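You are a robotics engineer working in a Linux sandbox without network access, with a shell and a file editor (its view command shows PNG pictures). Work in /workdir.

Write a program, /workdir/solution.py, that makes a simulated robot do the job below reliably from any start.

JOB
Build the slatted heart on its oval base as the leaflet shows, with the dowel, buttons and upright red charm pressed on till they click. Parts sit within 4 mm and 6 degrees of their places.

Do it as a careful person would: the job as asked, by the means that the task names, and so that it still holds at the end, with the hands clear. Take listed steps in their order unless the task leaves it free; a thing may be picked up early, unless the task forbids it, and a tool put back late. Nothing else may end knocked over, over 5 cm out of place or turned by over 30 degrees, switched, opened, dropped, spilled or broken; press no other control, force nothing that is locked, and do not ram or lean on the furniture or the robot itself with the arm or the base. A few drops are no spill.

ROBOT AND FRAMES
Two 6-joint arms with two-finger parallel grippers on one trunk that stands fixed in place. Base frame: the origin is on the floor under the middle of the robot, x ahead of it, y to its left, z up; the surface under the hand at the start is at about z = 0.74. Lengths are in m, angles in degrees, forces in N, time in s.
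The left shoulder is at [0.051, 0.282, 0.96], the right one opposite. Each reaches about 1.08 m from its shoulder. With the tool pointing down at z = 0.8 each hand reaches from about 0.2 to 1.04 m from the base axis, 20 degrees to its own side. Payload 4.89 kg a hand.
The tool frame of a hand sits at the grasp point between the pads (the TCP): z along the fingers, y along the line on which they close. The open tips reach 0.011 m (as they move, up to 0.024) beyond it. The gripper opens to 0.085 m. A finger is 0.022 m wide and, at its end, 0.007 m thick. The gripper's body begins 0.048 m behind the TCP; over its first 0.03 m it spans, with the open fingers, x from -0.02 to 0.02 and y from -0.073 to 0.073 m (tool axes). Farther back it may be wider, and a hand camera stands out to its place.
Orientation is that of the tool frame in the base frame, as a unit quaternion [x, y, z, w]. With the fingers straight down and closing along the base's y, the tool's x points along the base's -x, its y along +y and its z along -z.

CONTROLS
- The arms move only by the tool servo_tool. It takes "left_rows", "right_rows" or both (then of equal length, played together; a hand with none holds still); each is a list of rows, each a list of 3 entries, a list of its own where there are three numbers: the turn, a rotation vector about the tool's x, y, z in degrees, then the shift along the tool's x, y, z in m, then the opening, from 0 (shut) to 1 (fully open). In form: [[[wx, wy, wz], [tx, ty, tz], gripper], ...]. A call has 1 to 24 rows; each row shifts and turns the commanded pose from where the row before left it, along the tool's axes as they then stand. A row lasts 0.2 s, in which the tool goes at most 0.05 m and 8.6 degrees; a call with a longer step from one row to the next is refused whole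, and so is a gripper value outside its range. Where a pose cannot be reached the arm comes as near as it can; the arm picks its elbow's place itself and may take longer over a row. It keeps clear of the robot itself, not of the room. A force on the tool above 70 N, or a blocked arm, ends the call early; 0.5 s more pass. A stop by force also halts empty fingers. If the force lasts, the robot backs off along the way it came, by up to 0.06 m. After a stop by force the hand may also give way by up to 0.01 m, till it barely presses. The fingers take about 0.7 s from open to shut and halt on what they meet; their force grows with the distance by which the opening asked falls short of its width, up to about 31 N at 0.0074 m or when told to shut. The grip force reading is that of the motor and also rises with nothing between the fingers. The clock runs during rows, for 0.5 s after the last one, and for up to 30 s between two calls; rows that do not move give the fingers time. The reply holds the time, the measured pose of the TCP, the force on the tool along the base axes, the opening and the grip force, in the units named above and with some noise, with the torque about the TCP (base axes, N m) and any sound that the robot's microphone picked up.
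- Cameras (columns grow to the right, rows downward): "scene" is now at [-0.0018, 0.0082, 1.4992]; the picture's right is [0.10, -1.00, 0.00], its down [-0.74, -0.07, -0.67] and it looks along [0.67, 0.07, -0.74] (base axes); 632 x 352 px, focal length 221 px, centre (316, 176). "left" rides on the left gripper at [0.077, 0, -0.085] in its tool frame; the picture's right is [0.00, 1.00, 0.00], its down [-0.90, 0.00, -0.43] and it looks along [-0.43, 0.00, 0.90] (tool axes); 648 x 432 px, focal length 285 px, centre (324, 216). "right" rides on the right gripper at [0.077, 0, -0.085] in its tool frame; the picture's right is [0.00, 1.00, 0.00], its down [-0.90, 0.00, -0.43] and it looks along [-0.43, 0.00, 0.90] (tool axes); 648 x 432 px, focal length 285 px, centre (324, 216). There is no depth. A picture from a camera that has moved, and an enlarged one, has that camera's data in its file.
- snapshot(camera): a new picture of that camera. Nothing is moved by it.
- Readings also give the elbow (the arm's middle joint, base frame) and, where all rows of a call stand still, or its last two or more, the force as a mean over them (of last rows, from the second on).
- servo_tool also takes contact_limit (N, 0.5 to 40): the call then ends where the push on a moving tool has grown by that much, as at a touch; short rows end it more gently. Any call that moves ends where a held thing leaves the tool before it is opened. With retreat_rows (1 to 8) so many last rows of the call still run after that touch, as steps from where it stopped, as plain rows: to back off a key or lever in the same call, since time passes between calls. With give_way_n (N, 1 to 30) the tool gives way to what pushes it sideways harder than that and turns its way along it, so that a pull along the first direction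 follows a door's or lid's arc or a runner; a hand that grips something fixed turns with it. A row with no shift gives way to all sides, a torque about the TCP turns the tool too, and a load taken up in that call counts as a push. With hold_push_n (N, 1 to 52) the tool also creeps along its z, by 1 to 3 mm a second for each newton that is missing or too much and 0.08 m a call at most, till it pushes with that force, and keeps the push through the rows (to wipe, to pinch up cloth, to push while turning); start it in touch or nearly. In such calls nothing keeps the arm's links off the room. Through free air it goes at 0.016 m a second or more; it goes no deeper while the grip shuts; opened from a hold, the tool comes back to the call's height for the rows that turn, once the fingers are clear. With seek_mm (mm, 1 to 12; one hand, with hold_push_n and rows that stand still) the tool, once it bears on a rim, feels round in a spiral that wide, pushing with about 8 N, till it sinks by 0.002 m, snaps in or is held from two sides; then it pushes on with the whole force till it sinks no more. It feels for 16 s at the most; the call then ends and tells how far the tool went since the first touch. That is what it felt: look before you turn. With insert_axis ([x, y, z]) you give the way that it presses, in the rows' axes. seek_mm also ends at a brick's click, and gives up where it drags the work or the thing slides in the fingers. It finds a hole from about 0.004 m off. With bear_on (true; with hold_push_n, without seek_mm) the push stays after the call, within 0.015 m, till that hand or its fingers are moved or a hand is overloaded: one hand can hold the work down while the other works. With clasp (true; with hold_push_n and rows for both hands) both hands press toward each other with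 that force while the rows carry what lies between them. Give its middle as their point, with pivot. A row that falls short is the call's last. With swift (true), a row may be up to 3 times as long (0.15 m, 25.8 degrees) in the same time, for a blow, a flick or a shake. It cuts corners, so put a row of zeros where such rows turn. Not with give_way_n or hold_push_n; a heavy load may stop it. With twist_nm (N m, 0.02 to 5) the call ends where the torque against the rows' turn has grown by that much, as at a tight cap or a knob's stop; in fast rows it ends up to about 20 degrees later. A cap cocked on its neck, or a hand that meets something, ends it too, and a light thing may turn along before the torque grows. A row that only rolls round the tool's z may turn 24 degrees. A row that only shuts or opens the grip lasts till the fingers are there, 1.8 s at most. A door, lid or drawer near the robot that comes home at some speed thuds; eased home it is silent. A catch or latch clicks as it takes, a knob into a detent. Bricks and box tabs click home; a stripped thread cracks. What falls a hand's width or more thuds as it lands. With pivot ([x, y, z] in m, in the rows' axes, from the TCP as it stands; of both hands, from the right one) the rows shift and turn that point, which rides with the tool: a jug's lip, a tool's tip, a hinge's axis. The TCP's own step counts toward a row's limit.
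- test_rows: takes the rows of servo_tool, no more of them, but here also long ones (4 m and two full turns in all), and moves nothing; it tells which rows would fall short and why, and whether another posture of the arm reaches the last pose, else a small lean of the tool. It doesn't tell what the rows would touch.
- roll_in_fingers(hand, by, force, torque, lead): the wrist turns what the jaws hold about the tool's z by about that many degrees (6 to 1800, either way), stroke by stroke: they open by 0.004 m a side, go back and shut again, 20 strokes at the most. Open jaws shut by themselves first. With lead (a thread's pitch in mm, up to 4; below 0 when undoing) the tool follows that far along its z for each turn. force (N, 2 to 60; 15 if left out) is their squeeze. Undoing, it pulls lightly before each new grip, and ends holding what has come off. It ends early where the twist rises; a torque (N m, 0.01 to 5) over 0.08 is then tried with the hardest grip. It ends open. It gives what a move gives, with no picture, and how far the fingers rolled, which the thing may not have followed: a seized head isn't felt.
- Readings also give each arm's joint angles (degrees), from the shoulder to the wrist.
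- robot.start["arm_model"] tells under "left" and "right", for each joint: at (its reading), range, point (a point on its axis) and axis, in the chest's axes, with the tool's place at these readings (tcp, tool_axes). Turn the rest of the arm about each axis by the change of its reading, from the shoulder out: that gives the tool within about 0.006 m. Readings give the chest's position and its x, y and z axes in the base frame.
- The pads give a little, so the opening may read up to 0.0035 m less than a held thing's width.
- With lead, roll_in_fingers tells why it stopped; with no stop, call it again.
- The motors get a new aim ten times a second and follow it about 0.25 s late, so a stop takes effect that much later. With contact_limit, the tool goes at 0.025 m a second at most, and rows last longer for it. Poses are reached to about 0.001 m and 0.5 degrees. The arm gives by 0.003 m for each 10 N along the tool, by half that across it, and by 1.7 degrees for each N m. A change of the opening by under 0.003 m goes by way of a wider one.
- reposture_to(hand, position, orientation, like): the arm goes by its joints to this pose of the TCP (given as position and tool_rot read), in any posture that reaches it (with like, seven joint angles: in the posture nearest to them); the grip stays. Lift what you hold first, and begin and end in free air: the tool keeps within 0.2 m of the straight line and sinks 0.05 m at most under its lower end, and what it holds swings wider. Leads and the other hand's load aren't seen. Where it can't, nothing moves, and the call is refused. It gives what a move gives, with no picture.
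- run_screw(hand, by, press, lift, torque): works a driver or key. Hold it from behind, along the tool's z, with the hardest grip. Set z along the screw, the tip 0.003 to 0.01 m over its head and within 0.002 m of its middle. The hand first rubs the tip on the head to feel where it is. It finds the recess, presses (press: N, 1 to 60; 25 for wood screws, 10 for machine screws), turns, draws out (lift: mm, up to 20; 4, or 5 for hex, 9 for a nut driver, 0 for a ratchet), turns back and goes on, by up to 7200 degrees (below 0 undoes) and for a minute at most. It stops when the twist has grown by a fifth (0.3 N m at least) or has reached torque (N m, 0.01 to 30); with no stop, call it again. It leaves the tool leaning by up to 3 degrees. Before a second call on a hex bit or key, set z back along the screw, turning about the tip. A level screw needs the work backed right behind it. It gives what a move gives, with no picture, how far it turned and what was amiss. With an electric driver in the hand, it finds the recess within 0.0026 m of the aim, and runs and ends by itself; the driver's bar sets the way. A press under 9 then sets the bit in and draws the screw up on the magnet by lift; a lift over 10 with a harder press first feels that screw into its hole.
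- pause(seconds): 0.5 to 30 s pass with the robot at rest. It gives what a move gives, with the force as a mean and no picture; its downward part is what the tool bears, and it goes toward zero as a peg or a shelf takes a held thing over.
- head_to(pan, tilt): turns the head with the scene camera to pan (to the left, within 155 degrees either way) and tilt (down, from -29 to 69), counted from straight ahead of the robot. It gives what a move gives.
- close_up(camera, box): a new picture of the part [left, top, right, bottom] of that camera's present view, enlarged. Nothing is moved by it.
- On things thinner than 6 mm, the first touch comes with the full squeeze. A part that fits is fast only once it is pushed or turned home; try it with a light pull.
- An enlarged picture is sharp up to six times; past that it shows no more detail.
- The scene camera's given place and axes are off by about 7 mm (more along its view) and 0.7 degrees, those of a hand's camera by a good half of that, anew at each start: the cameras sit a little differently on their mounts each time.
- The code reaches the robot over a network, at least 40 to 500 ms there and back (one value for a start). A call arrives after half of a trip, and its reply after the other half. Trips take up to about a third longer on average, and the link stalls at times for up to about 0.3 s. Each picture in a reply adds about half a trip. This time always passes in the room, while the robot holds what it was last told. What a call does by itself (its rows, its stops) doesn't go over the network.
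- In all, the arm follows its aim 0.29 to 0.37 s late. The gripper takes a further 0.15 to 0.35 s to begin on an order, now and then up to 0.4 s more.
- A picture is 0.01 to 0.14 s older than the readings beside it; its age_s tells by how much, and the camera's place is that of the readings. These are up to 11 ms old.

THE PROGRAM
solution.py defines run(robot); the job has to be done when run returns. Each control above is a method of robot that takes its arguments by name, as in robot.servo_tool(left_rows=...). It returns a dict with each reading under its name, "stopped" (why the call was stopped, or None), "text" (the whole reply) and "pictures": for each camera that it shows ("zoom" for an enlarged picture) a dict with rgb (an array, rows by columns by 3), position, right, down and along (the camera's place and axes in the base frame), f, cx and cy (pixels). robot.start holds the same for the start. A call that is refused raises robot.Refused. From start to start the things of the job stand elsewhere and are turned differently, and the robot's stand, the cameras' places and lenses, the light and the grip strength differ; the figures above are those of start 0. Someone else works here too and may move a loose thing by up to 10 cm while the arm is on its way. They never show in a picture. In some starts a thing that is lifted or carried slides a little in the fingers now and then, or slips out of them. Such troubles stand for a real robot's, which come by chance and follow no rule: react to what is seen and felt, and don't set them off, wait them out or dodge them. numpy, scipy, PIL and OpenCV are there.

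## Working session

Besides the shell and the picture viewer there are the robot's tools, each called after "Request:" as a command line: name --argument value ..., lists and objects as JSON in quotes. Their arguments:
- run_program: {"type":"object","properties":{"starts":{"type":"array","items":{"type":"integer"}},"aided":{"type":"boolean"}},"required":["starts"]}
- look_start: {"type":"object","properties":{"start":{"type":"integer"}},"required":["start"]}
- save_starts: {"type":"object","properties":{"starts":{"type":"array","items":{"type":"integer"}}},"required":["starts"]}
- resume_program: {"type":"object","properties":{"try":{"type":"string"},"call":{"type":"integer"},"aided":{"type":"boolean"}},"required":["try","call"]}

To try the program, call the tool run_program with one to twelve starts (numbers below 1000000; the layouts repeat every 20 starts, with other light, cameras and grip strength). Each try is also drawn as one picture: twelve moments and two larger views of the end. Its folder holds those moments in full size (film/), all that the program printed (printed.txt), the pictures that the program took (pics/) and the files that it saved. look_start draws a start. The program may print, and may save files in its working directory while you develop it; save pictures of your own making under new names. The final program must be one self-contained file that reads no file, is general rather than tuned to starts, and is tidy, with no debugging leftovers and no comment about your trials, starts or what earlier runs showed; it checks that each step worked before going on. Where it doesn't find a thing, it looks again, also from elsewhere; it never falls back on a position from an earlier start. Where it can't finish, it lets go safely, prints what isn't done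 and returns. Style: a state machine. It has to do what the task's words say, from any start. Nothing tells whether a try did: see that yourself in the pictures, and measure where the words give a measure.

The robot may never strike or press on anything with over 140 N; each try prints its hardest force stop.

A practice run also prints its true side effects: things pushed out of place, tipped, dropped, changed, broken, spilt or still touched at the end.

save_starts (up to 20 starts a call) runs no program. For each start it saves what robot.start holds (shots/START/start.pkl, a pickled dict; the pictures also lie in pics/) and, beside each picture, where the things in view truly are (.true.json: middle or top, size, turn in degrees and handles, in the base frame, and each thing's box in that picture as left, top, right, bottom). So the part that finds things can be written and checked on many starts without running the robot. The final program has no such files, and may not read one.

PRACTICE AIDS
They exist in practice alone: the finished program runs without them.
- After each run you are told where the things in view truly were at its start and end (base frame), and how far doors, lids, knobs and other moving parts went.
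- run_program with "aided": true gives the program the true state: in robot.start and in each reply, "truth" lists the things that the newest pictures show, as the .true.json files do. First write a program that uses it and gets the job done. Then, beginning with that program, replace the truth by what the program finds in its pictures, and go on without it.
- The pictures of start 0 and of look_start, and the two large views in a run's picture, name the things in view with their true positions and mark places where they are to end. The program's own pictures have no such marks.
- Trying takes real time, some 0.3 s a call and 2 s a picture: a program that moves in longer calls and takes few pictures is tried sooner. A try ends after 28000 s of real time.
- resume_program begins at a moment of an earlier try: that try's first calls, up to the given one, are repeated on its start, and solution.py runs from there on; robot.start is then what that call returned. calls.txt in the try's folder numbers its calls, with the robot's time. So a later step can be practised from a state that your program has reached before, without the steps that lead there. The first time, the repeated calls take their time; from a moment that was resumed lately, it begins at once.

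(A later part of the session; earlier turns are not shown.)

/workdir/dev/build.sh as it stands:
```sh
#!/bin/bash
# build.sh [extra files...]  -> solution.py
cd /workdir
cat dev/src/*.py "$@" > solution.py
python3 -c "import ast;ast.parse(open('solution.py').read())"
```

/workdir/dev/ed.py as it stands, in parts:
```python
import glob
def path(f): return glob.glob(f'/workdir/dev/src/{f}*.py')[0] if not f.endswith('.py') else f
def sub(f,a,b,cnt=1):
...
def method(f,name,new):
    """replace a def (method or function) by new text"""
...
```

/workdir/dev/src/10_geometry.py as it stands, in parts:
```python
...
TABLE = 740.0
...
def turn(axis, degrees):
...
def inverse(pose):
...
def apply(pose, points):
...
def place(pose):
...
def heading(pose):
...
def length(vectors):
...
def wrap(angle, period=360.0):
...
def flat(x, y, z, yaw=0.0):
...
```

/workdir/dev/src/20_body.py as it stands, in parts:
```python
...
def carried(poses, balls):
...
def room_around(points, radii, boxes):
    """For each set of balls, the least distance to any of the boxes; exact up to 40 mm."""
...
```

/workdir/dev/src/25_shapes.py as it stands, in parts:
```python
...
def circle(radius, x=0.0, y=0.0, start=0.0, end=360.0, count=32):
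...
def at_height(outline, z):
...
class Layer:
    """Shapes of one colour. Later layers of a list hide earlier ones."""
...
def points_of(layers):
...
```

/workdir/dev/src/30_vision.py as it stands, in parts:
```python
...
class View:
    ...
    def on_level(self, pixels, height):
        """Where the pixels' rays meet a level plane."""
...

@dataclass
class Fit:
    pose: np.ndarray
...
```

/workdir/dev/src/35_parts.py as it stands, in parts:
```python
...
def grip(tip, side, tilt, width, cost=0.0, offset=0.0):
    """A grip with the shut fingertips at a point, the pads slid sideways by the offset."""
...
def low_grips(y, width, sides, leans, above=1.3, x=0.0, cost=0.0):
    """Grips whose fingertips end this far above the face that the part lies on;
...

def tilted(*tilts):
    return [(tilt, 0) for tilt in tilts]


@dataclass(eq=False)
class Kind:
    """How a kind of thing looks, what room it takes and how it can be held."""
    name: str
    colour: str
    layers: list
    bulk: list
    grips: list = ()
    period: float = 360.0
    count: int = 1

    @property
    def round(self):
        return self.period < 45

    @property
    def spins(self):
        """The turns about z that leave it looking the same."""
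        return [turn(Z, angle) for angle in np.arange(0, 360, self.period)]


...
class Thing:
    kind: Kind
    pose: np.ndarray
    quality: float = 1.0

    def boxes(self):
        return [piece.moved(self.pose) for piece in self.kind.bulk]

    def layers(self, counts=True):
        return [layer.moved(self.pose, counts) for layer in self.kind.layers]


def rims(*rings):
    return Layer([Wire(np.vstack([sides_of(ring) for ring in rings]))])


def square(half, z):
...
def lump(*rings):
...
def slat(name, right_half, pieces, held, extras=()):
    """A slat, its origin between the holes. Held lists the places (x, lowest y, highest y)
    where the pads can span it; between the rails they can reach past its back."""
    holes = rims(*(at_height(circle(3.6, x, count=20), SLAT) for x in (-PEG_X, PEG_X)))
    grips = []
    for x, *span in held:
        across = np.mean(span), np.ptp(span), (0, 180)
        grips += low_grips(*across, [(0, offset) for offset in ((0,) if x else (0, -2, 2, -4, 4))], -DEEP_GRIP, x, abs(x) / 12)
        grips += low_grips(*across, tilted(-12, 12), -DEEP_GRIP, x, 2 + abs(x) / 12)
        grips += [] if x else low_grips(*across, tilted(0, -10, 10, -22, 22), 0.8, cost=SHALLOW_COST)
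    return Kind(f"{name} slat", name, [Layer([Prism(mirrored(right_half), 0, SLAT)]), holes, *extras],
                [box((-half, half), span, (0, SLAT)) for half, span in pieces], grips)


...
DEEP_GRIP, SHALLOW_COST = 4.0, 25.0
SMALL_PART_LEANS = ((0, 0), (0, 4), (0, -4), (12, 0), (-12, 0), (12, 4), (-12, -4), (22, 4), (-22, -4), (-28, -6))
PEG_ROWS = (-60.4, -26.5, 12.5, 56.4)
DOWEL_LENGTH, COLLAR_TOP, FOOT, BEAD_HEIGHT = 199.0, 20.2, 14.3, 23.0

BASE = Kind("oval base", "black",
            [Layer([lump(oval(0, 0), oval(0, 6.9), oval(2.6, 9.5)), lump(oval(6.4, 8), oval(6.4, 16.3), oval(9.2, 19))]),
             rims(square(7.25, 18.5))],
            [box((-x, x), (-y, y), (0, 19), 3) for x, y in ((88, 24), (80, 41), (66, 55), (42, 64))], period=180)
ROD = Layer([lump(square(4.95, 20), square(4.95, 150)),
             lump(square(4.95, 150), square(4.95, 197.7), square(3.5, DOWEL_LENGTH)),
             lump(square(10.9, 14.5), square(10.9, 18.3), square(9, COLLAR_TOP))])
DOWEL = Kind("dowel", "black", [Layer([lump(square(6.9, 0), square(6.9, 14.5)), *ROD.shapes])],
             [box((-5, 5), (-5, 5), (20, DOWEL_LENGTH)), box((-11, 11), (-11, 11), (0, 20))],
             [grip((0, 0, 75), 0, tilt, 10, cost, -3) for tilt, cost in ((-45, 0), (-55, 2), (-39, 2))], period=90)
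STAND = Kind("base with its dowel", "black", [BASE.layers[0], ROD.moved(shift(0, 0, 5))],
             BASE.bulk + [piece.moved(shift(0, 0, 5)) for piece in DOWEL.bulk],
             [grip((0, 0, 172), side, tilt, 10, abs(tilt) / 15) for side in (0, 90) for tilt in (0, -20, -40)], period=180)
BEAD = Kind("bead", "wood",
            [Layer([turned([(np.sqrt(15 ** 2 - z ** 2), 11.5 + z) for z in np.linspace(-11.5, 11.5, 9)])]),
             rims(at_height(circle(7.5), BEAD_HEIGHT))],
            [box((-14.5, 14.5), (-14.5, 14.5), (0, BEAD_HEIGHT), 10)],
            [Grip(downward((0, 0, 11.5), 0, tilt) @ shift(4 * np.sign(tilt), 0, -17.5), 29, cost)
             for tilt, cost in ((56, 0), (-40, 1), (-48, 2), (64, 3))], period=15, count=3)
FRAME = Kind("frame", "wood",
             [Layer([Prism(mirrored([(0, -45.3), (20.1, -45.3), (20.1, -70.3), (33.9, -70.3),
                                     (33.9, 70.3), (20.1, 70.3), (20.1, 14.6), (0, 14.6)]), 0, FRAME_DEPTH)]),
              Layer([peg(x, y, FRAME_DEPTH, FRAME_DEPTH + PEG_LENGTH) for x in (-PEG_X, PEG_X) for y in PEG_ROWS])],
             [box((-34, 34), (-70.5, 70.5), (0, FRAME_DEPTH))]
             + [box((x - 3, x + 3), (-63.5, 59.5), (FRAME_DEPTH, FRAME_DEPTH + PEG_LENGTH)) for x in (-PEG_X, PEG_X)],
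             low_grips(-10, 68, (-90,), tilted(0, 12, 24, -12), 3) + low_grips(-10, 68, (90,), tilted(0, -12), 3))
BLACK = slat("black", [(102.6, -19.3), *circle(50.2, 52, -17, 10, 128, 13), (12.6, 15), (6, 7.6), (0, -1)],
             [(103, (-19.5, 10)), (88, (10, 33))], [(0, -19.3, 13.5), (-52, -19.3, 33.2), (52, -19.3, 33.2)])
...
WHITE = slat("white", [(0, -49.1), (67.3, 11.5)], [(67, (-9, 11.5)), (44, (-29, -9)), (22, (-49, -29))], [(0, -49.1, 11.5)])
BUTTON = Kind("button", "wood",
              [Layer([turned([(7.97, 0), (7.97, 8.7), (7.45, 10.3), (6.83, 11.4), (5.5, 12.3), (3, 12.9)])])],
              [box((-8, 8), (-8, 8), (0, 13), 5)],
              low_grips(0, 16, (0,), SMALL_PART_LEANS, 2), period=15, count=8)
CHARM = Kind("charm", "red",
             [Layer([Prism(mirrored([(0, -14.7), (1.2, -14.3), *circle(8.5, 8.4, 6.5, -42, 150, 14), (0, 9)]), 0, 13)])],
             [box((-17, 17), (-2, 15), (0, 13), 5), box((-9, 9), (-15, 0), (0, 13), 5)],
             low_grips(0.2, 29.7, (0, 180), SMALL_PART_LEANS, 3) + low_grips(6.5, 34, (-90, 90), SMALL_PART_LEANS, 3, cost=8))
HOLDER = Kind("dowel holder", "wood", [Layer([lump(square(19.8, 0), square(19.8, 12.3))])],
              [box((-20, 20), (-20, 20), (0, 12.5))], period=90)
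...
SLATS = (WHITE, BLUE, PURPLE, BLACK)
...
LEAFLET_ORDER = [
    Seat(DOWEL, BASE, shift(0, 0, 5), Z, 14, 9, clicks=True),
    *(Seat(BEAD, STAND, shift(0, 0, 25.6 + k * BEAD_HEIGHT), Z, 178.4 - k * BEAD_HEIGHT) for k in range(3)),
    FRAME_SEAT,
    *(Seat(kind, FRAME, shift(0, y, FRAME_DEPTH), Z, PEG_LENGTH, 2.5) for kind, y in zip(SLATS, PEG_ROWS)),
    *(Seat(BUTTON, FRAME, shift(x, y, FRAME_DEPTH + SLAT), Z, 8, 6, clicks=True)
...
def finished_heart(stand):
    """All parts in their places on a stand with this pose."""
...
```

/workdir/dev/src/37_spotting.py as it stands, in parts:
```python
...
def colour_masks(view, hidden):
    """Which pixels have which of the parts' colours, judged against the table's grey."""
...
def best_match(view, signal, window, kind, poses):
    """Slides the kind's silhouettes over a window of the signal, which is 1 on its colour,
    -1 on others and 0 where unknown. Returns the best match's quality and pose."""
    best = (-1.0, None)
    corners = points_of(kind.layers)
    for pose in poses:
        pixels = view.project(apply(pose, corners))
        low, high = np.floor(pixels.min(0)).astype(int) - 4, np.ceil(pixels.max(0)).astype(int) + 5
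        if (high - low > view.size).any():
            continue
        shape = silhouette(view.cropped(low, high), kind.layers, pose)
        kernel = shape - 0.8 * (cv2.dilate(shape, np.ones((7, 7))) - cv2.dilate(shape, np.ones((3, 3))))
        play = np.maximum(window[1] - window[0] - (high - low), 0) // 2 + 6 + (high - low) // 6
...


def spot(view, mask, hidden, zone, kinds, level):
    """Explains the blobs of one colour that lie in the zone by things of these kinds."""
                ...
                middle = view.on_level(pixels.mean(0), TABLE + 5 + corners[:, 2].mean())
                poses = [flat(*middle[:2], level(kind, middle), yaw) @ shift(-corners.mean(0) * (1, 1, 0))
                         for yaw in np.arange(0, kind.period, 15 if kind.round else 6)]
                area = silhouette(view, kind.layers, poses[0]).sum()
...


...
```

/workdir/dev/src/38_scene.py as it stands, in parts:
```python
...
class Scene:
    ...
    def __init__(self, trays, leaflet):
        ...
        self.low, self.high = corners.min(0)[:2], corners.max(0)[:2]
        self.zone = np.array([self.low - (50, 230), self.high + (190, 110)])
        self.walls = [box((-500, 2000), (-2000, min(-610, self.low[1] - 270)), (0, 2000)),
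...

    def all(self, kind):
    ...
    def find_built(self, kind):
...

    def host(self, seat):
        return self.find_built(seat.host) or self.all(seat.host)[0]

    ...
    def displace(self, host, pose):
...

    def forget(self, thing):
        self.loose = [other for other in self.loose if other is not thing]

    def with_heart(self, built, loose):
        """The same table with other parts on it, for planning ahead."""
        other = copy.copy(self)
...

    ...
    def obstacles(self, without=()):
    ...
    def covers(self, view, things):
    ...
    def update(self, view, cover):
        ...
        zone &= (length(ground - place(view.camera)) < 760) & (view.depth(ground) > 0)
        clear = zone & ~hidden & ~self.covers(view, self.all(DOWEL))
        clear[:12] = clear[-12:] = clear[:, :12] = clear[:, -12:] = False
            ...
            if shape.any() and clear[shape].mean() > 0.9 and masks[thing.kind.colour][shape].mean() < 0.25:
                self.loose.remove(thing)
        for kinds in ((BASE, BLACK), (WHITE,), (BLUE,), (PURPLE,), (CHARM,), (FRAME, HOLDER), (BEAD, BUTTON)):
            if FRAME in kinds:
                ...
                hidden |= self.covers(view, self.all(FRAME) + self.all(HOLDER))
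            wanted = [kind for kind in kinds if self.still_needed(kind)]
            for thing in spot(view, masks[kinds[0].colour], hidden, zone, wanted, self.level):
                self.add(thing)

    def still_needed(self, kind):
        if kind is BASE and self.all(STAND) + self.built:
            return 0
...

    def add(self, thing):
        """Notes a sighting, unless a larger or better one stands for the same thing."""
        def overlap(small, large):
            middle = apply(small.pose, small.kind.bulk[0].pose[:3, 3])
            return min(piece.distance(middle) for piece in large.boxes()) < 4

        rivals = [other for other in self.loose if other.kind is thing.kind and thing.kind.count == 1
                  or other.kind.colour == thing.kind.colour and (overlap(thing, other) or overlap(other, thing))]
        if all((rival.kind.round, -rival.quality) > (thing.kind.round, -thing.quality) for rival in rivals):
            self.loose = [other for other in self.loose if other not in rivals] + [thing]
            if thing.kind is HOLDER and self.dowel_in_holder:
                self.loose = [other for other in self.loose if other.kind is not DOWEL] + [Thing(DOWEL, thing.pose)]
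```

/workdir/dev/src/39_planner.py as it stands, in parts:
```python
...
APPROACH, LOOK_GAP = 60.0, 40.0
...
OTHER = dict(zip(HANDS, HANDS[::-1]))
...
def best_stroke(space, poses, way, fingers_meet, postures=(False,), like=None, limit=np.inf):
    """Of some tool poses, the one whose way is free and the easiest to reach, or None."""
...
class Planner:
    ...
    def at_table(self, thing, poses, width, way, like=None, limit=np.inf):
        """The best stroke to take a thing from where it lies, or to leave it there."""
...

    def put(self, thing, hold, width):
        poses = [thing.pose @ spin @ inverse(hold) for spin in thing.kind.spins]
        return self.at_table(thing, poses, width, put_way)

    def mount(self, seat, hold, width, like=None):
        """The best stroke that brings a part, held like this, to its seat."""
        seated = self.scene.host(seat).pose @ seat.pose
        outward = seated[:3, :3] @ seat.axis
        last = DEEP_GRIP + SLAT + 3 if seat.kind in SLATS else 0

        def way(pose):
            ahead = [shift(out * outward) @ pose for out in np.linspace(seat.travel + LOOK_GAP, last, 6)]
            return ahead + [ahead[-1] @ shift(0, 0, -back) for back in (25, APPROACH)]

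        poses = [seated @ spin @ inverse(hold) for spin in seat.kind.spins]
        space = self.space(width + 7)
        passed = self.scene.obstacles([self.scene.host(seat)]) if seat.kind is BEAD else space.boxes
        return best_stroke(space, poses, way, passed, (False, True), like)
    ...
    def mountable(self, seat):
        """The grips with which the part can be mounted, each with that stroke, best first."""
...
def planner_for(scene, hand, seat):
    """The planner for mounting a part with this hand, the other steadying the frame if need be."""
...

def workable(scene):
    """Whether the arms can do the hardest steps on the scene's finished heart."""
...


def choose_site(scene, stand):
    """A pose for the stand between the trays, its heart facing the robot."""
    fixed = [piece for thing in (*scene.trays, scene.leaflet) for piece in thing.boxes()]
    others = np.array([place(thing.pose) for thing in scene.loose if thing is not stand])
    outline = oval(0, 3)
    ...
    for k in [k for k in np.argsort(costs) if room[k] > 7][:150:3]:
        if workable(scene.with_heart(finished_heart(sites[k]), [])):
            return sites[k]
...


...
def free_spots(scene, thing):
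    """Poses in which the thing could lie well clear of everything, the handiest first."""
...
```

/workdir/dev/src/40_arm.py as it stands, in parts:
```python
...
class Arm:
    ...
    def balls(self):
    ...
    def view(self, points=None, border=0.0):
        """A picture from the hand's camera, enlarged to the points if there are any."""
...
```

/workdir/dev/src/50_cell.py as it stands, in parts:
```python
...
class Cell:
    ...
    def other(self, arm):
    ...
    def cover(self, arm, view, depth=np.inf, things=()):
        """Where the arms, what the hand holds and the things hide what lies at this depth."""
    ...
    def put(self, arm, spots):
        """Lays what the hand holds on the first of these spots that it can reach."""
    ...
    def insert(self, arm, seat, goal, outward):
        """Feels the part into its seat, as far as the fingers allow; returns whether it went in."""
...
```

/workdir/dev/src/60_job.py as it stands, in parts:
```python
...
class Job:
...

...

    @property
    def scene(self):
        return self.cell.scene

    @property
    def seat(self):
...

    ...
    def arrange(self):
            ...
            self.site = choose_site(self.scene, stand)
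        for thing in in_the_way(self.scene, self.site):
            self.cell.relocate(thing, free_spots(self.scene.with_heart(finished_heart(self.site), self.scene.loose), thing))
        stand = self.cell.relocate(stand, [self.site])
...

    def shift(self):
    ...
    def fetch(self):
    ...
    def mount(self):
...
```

```bash
cd /workdir; rm -rf runs/00* runs/01* runs/02*; cat > /tmp/e.py <<'E'
import sys;sys.path.insert(0,'/workdir/dev')
from ed import *
# ---------------- parts
sub('35','''def tilted(*tilts):
    return [(tilt, 0) for tilt in tilts]
''','''def tilted(*tilts):
    return [(tilt, 0) for tilt in tilts]


def turning_grips(y, width):
    """Slanted grips with which a small part is laid over from one rest to the next."""
    return [grip((0, y, 4.8), 90 * way, tilt * way, width) for tilt in (45, 135) for way in (1, -1)]


def tipped(angle, height, middle):
    """A way to rest: turned about x, with a point of the part's axis at this height."""
    return shift(0, 0, height) @ turn(X, -angle) @ shift(0, 0, -middle)
''')
sub('35','''    """How a kind of thing looks, what room it takes and how it can be held."""''','''    """How a kind of thing looks, what room it takes, how it can be held and how it can rest
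    on a level face. The first rest is the proper one."""''')
sub('35','''    count: int = 1

''','''    count: int = 1
    rests: tuple = (np.eye(4),)
    turning_grips: list = ()

''')
sub('35','''    quality: float = 1.0

    def boxes(self):''','''    quality: float = 1.0
    handled: int = 0

    @property
    def middle(self):
        return apply(self.pose, place(self.kind.bulk[0].pose))

    @property
    def rest(self):
        """The number of the rest that it is nearest to."""
        return int(np.argmin([abs(rest[2, 2] - self.pose[2, 2]) for rest in self.kind.rests]))

    def boxes(self):''')
sub('35','''@dataclass
class Grip:''','''@dataclass(eq=False)
class Grip:''')
sub('35','''low_grips(*across, tilted(0, -10, 10, -22, 22), 0.8, cost=SHALLOW_COST)''','''low_grips(*across, SHALLOW_LEANS, 0.8, cost=SHALLOW_COST)''')
sub('35','''PEG_ROWS =''','''SHALLOW_LEANS = ((0, 0), (8, 4), (-8, -4), (18, 6), (-18, -6))
PEG_ROWS =''')
sub('35','''ROD = Layer([lump(square(4.95, 20), square(4.95, 150)),
             lump(square(4.95, 150), square(4.95, 197.7), square(3.5, DOWEL_LENGTH)),
             lump(square(10.9, 14.5), square(10.9, 18.3), square(9, COLLAR_TOP))])
DOWEL = Kind("dowel", "black", [Layer([lump(square(6.9, 0), square(6.9, 14.5)), *ROD.shapes])],''','''ROD = Layer([lump(square(4.85, 20), square(4.85, 150)),
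             lump(square(4.85, 150), square(4.85, 197.7), square(3.5, DOWEL_LENGTH)),
             lump(square(10.75, 14.5), square(10.75, 18.3), square(8.9, 20.2))])
DOWEL = Kind("dowel", "black", [Layer([lump(square(5.7, 0), square(6.85, 2), square(6.85, 14.5)), *ROD.shapes])],''')
sub('35','''DOWEL_LENGTH, COLLAR_TOP, FOOT, BEAD_HEIGHT = 199.0, 20.2, 14.3, 23.0''','''DOWEL_LENGTH, BEAD_HEIGHT = 199.0, 23.0''')
sub('35','''for tilt, cost in ((-45, 0), (-55, 2), (-39, 2))], period=90)''','''for tilt, cost in ((-45, 0), (-55, 2), (-39, 2), (-68, 6))],
             period=90, rests=(tipped(92, 8, 100),))''')
sub('35','''(64, 3))], period=15, count=3)''','''(64, 3))],
            period=15, count=3, rests=(np.eye(4), tipped(60, 15, 11.5), tipped(90, 15, 11.5)))''')
sub('35','''             low_grips(-10, 68, (-90,), tilted(0, 12, 24, -12), 3) + low_grips(-10, 68, (90,), tilted(0, -12), 3))''','''             low_grips(-10, 68, (-90,), tilted(0, 12, 24, -12), 3) + low_grips(-10, 68, (90,), tilted(0, -12), 3))''')
sub('35','''SMALL_PART_LEANS, 2), period=15, count=8)''','''SMALL_PART_LEANS, 2), period=15, count=8,
              rests=(np.eye(4), tipped(90, 8, 6.5), tipped(180, 6.5, 6.5)), turning_grips=turning_grips(-0.8, 16))''')
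sub('35','''SMALL_PART_LEANS, 3, cost=8))''','''SMALL_PART_LEANS, 3, cost=8),
             rests=(np.eye(4), tipped(90, 15, 6.5), tipped(180, 6.5, 6.5)), turning_grips=turning_grips(6.2, 34))''')

# ---------------- spotting
sub('37','''            corners = points_of(kind.layers)
            for _ in range(kind.count):''','''            corners = apply(kind.rests[0], points_of(kind.layers))
            for _ in range(kind.count):''')
sub('37','''                poses = [flat(*middle[:2], level(kind, middle), yaw) @ shift(-corners.mean(0) * (1, 1, 0))
                         for yaw in np.arange(0, kind.period, 15 if kind.round else 6)]''','''                lying = shift(-corners.mean(0) * (1, 1, 0)) @ kind.rests[0]
                poses = [flat(*middle[:2], level(kind, middle), yaw) @ lying for yaw in kind.headings(0, 6)]''')
sub('35','''    @property
    def spins(self):''','''    def headings(self, rest, step):
        """The headings, this far apart, in which it looks different in a rest."""
        if abs(self.rests[rest][2, 2]) < 0.9:
            return np.arange(0, 360, step)
        return np.arange(0, self.period, self.period if self.round else step)

    @property
    def spins(self):''')

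# ---------------- scene
sub('38','self.low - (50, 230)','self.low - (25, 230)')
sub('38','''        for kinds in ((BASE, BLACK), (WHITE,)''','''        for kinds in ((BASE, BLACK, DOWEL), (WHITE,)''')
method('38','forget','''    def forget(self, thing):
        standing_dowel = thing.kind in (DOWEL, HOLDER) and self.dowel_in_holder
        self.loose = [other for other in self.loose
                      if other is not thing and not (standing_dowel and other.kind in (DOWEL, HOLDER))]
''')
sub('38','''                self.loose.remove(thing)
''','''                self.forget(thing)
''')
sub('38','''        clear = zone & ~hidden & ~self.covers(view, self.all(DOWEL))''','''        clear = zone & ~hidden & ~self.covers(view, self.all(DOWEL) if self.dowel_in_holder else [])''')
sub('38','''            wanted = [kind for kind in kinds if self.still_needed(kind)]
''','''            wanted = [kind for kind in kinds if self.still_needed(kind) and not (kind is DOWEL and self.dowel_in_holder)]
''')
sub('38','''        if kind is BASE and self.all(STAND) + self.built:''','''        if kind in (BASE, DOWEL) and self.all(STAND) + self.built:''')
method('38','add','''    def add(self, thing):
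        """Notes a sighting, unless a larger or better one stands for the same thing."""
        def overlap(small, large):
            return min(piece.distance(small.middle) for piece in large.boxes()) < 4

        rivals = [other for other in self.loose if other.kind is thing.kind and thing.kind.count == 1
                  or other.kind.colour == thing.kind.colour and (overlap(thing, other) or overlap(other, thing))]
        if any((rival.kind.round, -rival.quality) <= (thing.kind.round, -thing.quality) for rival in rivals):
            return
        known = next((rival for rival in rivals if rival.kind is thing.kind), thing)
        known.pose, known.quality = thing.pose, thing.quality
        self.loose = [other for other in self.loose if other not in rivals] + [known]
        if known.kind is HOLDER and self.dowel_in_holder:
            self.loose = [other for other in self.loose if other.kind is not DOWEL] + [Thing(DOWEL, known.pose)]

    def spot_stand(self, view, cover):
        """Looks for the stand's base anywhere near its last place; returns whether it shows."""
        stand = self.stand
        hidden = cover[::2, ::2] > 0
        masks = colour_masks(view, hidden)
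        hidden |= masks["wood"] | masks["white"] | masks["blue"] | masks["purple"]
        zone = length(view.on_level(np.indices(view.size).T, TABLE + 10) - place(stand.pose)) < 240
        found = spot(view, masks["black"], hidden, zone, [BASE], lambda kind, point: TABLE)
        if found:
            pose = max(found, key=lambda thing: thing.quality).pose
            self.displace(stand, pose @ turn(Z, 180 * (abs(wrap(heading(pose) - heading(stand.pose))) > 90)))
        return bool(found)
''')
sub('38','''    def host(self, seat):''','''    @property
    def stand(self):
        return self.find_built(STAND) or self.all(STAND)[0]

    def host(self, seat):''')
sub('38','''    def with_heart(self, built, loose):''','''    def without(self, thing):
        return self.with_heart(self.built, [other for other in self.loose if other is not thing])

    def with_heart(self, built, loose):''')

# ---------------- planner
method('39','put','''    def put(self, thing, hold, width):
        """The best stroke to lay a thing down; a slanted grip lets go a little above the face."""
        poses = [thing.pose @ spin @ inverse(hold) for spin in thing.kind.spins]
        return (self.at_table(thing, poses, width, put_way)
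                or self.at_table(thing, [shift(0, 0, 4.5) @ pose for pose in poses], width, put_way))

    def drag(self, thing, offset):
        """The best stroke to press the shut fingers on a thing and draw it along."""
        def way(pose):
            return [shift(0, 0, up) @ shift(share * offset) @ pose
                    for share, up in ((0, APPROACH), (0, 20), (0, 0), (0.5, 0), (1, 0), (1, APPROACH))]

        top = np.r_[thing.middle[:2], thing.boxes()[0].top]
        poses = [grip(top + Z * abs(tilt) / 6, side, tilt, 0).pose for side in range(0, 360, 30) for tilt in (0, -15, 15, 30)]
        space = self.space(0, [thing])
        return best_stroke(space, poses, way, [piece for piece in space.boxes if piece.top > top[2] - 2])
''')
method('39','workable','''class Prospects:
    """The ways in which the hands could fetch and mount the part for one seat."""

    def __init__(self, scene, seat):
        self.scene, self.seat, self.known = scene, seat, {}

    def grips(self, hand):
        if hand not in self.known:
            planner = planner_for(self.scene, hand, self.seat)
            self.known[hand] = planner, planner.mountable(self.seat) if planner else []
        return self.known[hand]

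    def best(self, things, first_hand=None, enough=np.inf):
        """The best plan for any of the things; the second hand counts if the first has none that is easy enough."""
        first_hand = first_hand or ("left" if self.seat.kind in SLATS else "right")
        found = []
        for penalty, hand in ((0, first_hand), (5, OTHER[first_hand])):
            planner, options = self.grips(hand)
            plans = [planner.fetch(thing, options) for thing in things] if options else []
            found += [(plan.cost + penalty - 5 * plan.thing.quality, plan) for plan in plans if plan]
            if found and min(cost for cost, _ in found) < enough:
                break
        return min(found, key=lambda option: option[0])[1] if found else None


def workable(scene, site):
    """Whether the arms can do the hardest steps on a heart that stands near this site."""
    for number, hand, drift in ((5, "left", (14, 6)), (16, "right", (-6, -6)), (17, "right", (14, -6)), (4, "right", (0, 0)),
                                (8, "left", (-6, 6)), (9, "right", (14, -6)), (15, "right", (0, 0))):
        seat = LEAFLET_ORDER[number]
        planner = planner_for(scene.with_heart(finished_heart(shift(*drift, 0) @ site)[:number], []), hand, seat)
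        if not planner or not any(planner.mount(seat, inverse(grip.pose), grip.width) for grip in seat.kind.grips):
            return False
    return True
''')
sub('39','if workable(scene.with_heart(finished_heart(sites[k]), [])):','if workable(scene, sites[k]):')
sub('39','''    fixed = [piece for thing in (*scene.trays, scene.leaflet) for piece in thing.boxes()]
''','''    stuck = [thing for thing in scene.loose if thing.handled >= 2 and thing is not stand]
    fixed = [piece for thing in (*scene.trays, scene.leaflet, *stuck) for piece in thing.boxes()]
''')
method('39','in_the_way','''def outline_of(thing):
    return np.vstack([piece.balls() for piece in thing.boxes()])


def room_for(thing, boxes):
    outline = outline_of(thing)
    return room_around(outline[None, :, :3], outline[:, 3], boxes)[0]


def in_the_way(scene, site):
    """The loose parts that lie on this site, or could not be fetched in their turn for the stand on it."""
    whole = finished_heart(site)
    loose = [thing for thing in scene.loose if thing.kind is not STAND]
    for kind in (*SLATS, FRAME, CHARM, BEAD, BUTTON):
        step = max(k for k, seat in enumerate(LEAFLET_ORDER) if seat.kind is kind)
        prospects = Prospects(scene.with_heart(whole[:step], loose), LEAFLET_ORDER[step])
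        for thing in scene.all(kind):
            if thing.handled < 2 and length(place(thing.pose) - place(site)) < 280:
                if room_for(thing, whole[0].boxes()) < 14 or not prospects.best([thing]):
                    yield thing, prospects


def ways_out(scene, thing):
    """Offsets by which a thing can slide to where it has more room, the shortest first."""
    level = scene.level(thing.kind, place(thing.pose))
    boxes = [piece for piece in scene.obstacles([thing]) if piece.top > level + 1]
    scant = min(room_for(thing, boxes), 2) - 0.5
    for distance in (20, 35, 55, 80):
        ways = [(offset, [room_for(Thing(thing.kind, shift(share * offset) @ thing.pose), boxes)
                          for share in np.linspace(0, 1, distance // 6 + 1)])
                for offset in at_height(circle(distance, count=16), 0)]
        for offset, rooms in sorted(ways, key=lambda way: -way[1][-1]):
            if min(rooms) > scant and thing.middle[0] + offset[0] > scene.low[0]:
                yield offset
''')
method('39','free_spots','''def free_spots(scene, thing, rest=0):
    """Poses in which the thing could lie well clear of everything, the handiest first."""
    kind = thing.kind
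    outline = outline_of(Thing(kind, np.eye(4)))
    handy = place(scene.trays[kind in SLATS].pose) * (1, 0.8, 1) - (40, 0, 0)
    handy[0] = np.clip(handy[0], 480, 680)
    spots = [flat(x, y, scene.level(kind, (x, y, TABLE)), yaw - 90)
             for x in np.arange(scene.low[0] + 15, scene.high[0], 30) for y in np.arange(scene.low[1] - 80, scene.high[1], 30)
             for yaw in kind.headings(rest, 45)]
    spots.sort(key=lambda spot: length(place(spot) - handy) + length(place(spot) - place(thing.pose)) / 2
               + abs(wrap(heading(spot) + 90)) / 4)
    levels = np.array([spot[2, 3] for spot in spots])
    spots = np.array(spots) @ kind.rests[rest]
    points = carried(spots, outline)
    room = np.zeros(len(spots))
    for level in np.unique(levels):
        room[levels == level] = room_around(points[levels == level], outline[:, 3],
                                            [piece for piece in scene.obstacles([thing]) if piece.top > level + 1])
    room[points[..., 0].min(1) < scene.low[0] - 10] = 0
    return [*spots[room > 26], *spots[(room > 12) & (room <= 26)]]
''')
E
python3 /tmp/e.py && dev/build.sh
```

```text
(no output)
```

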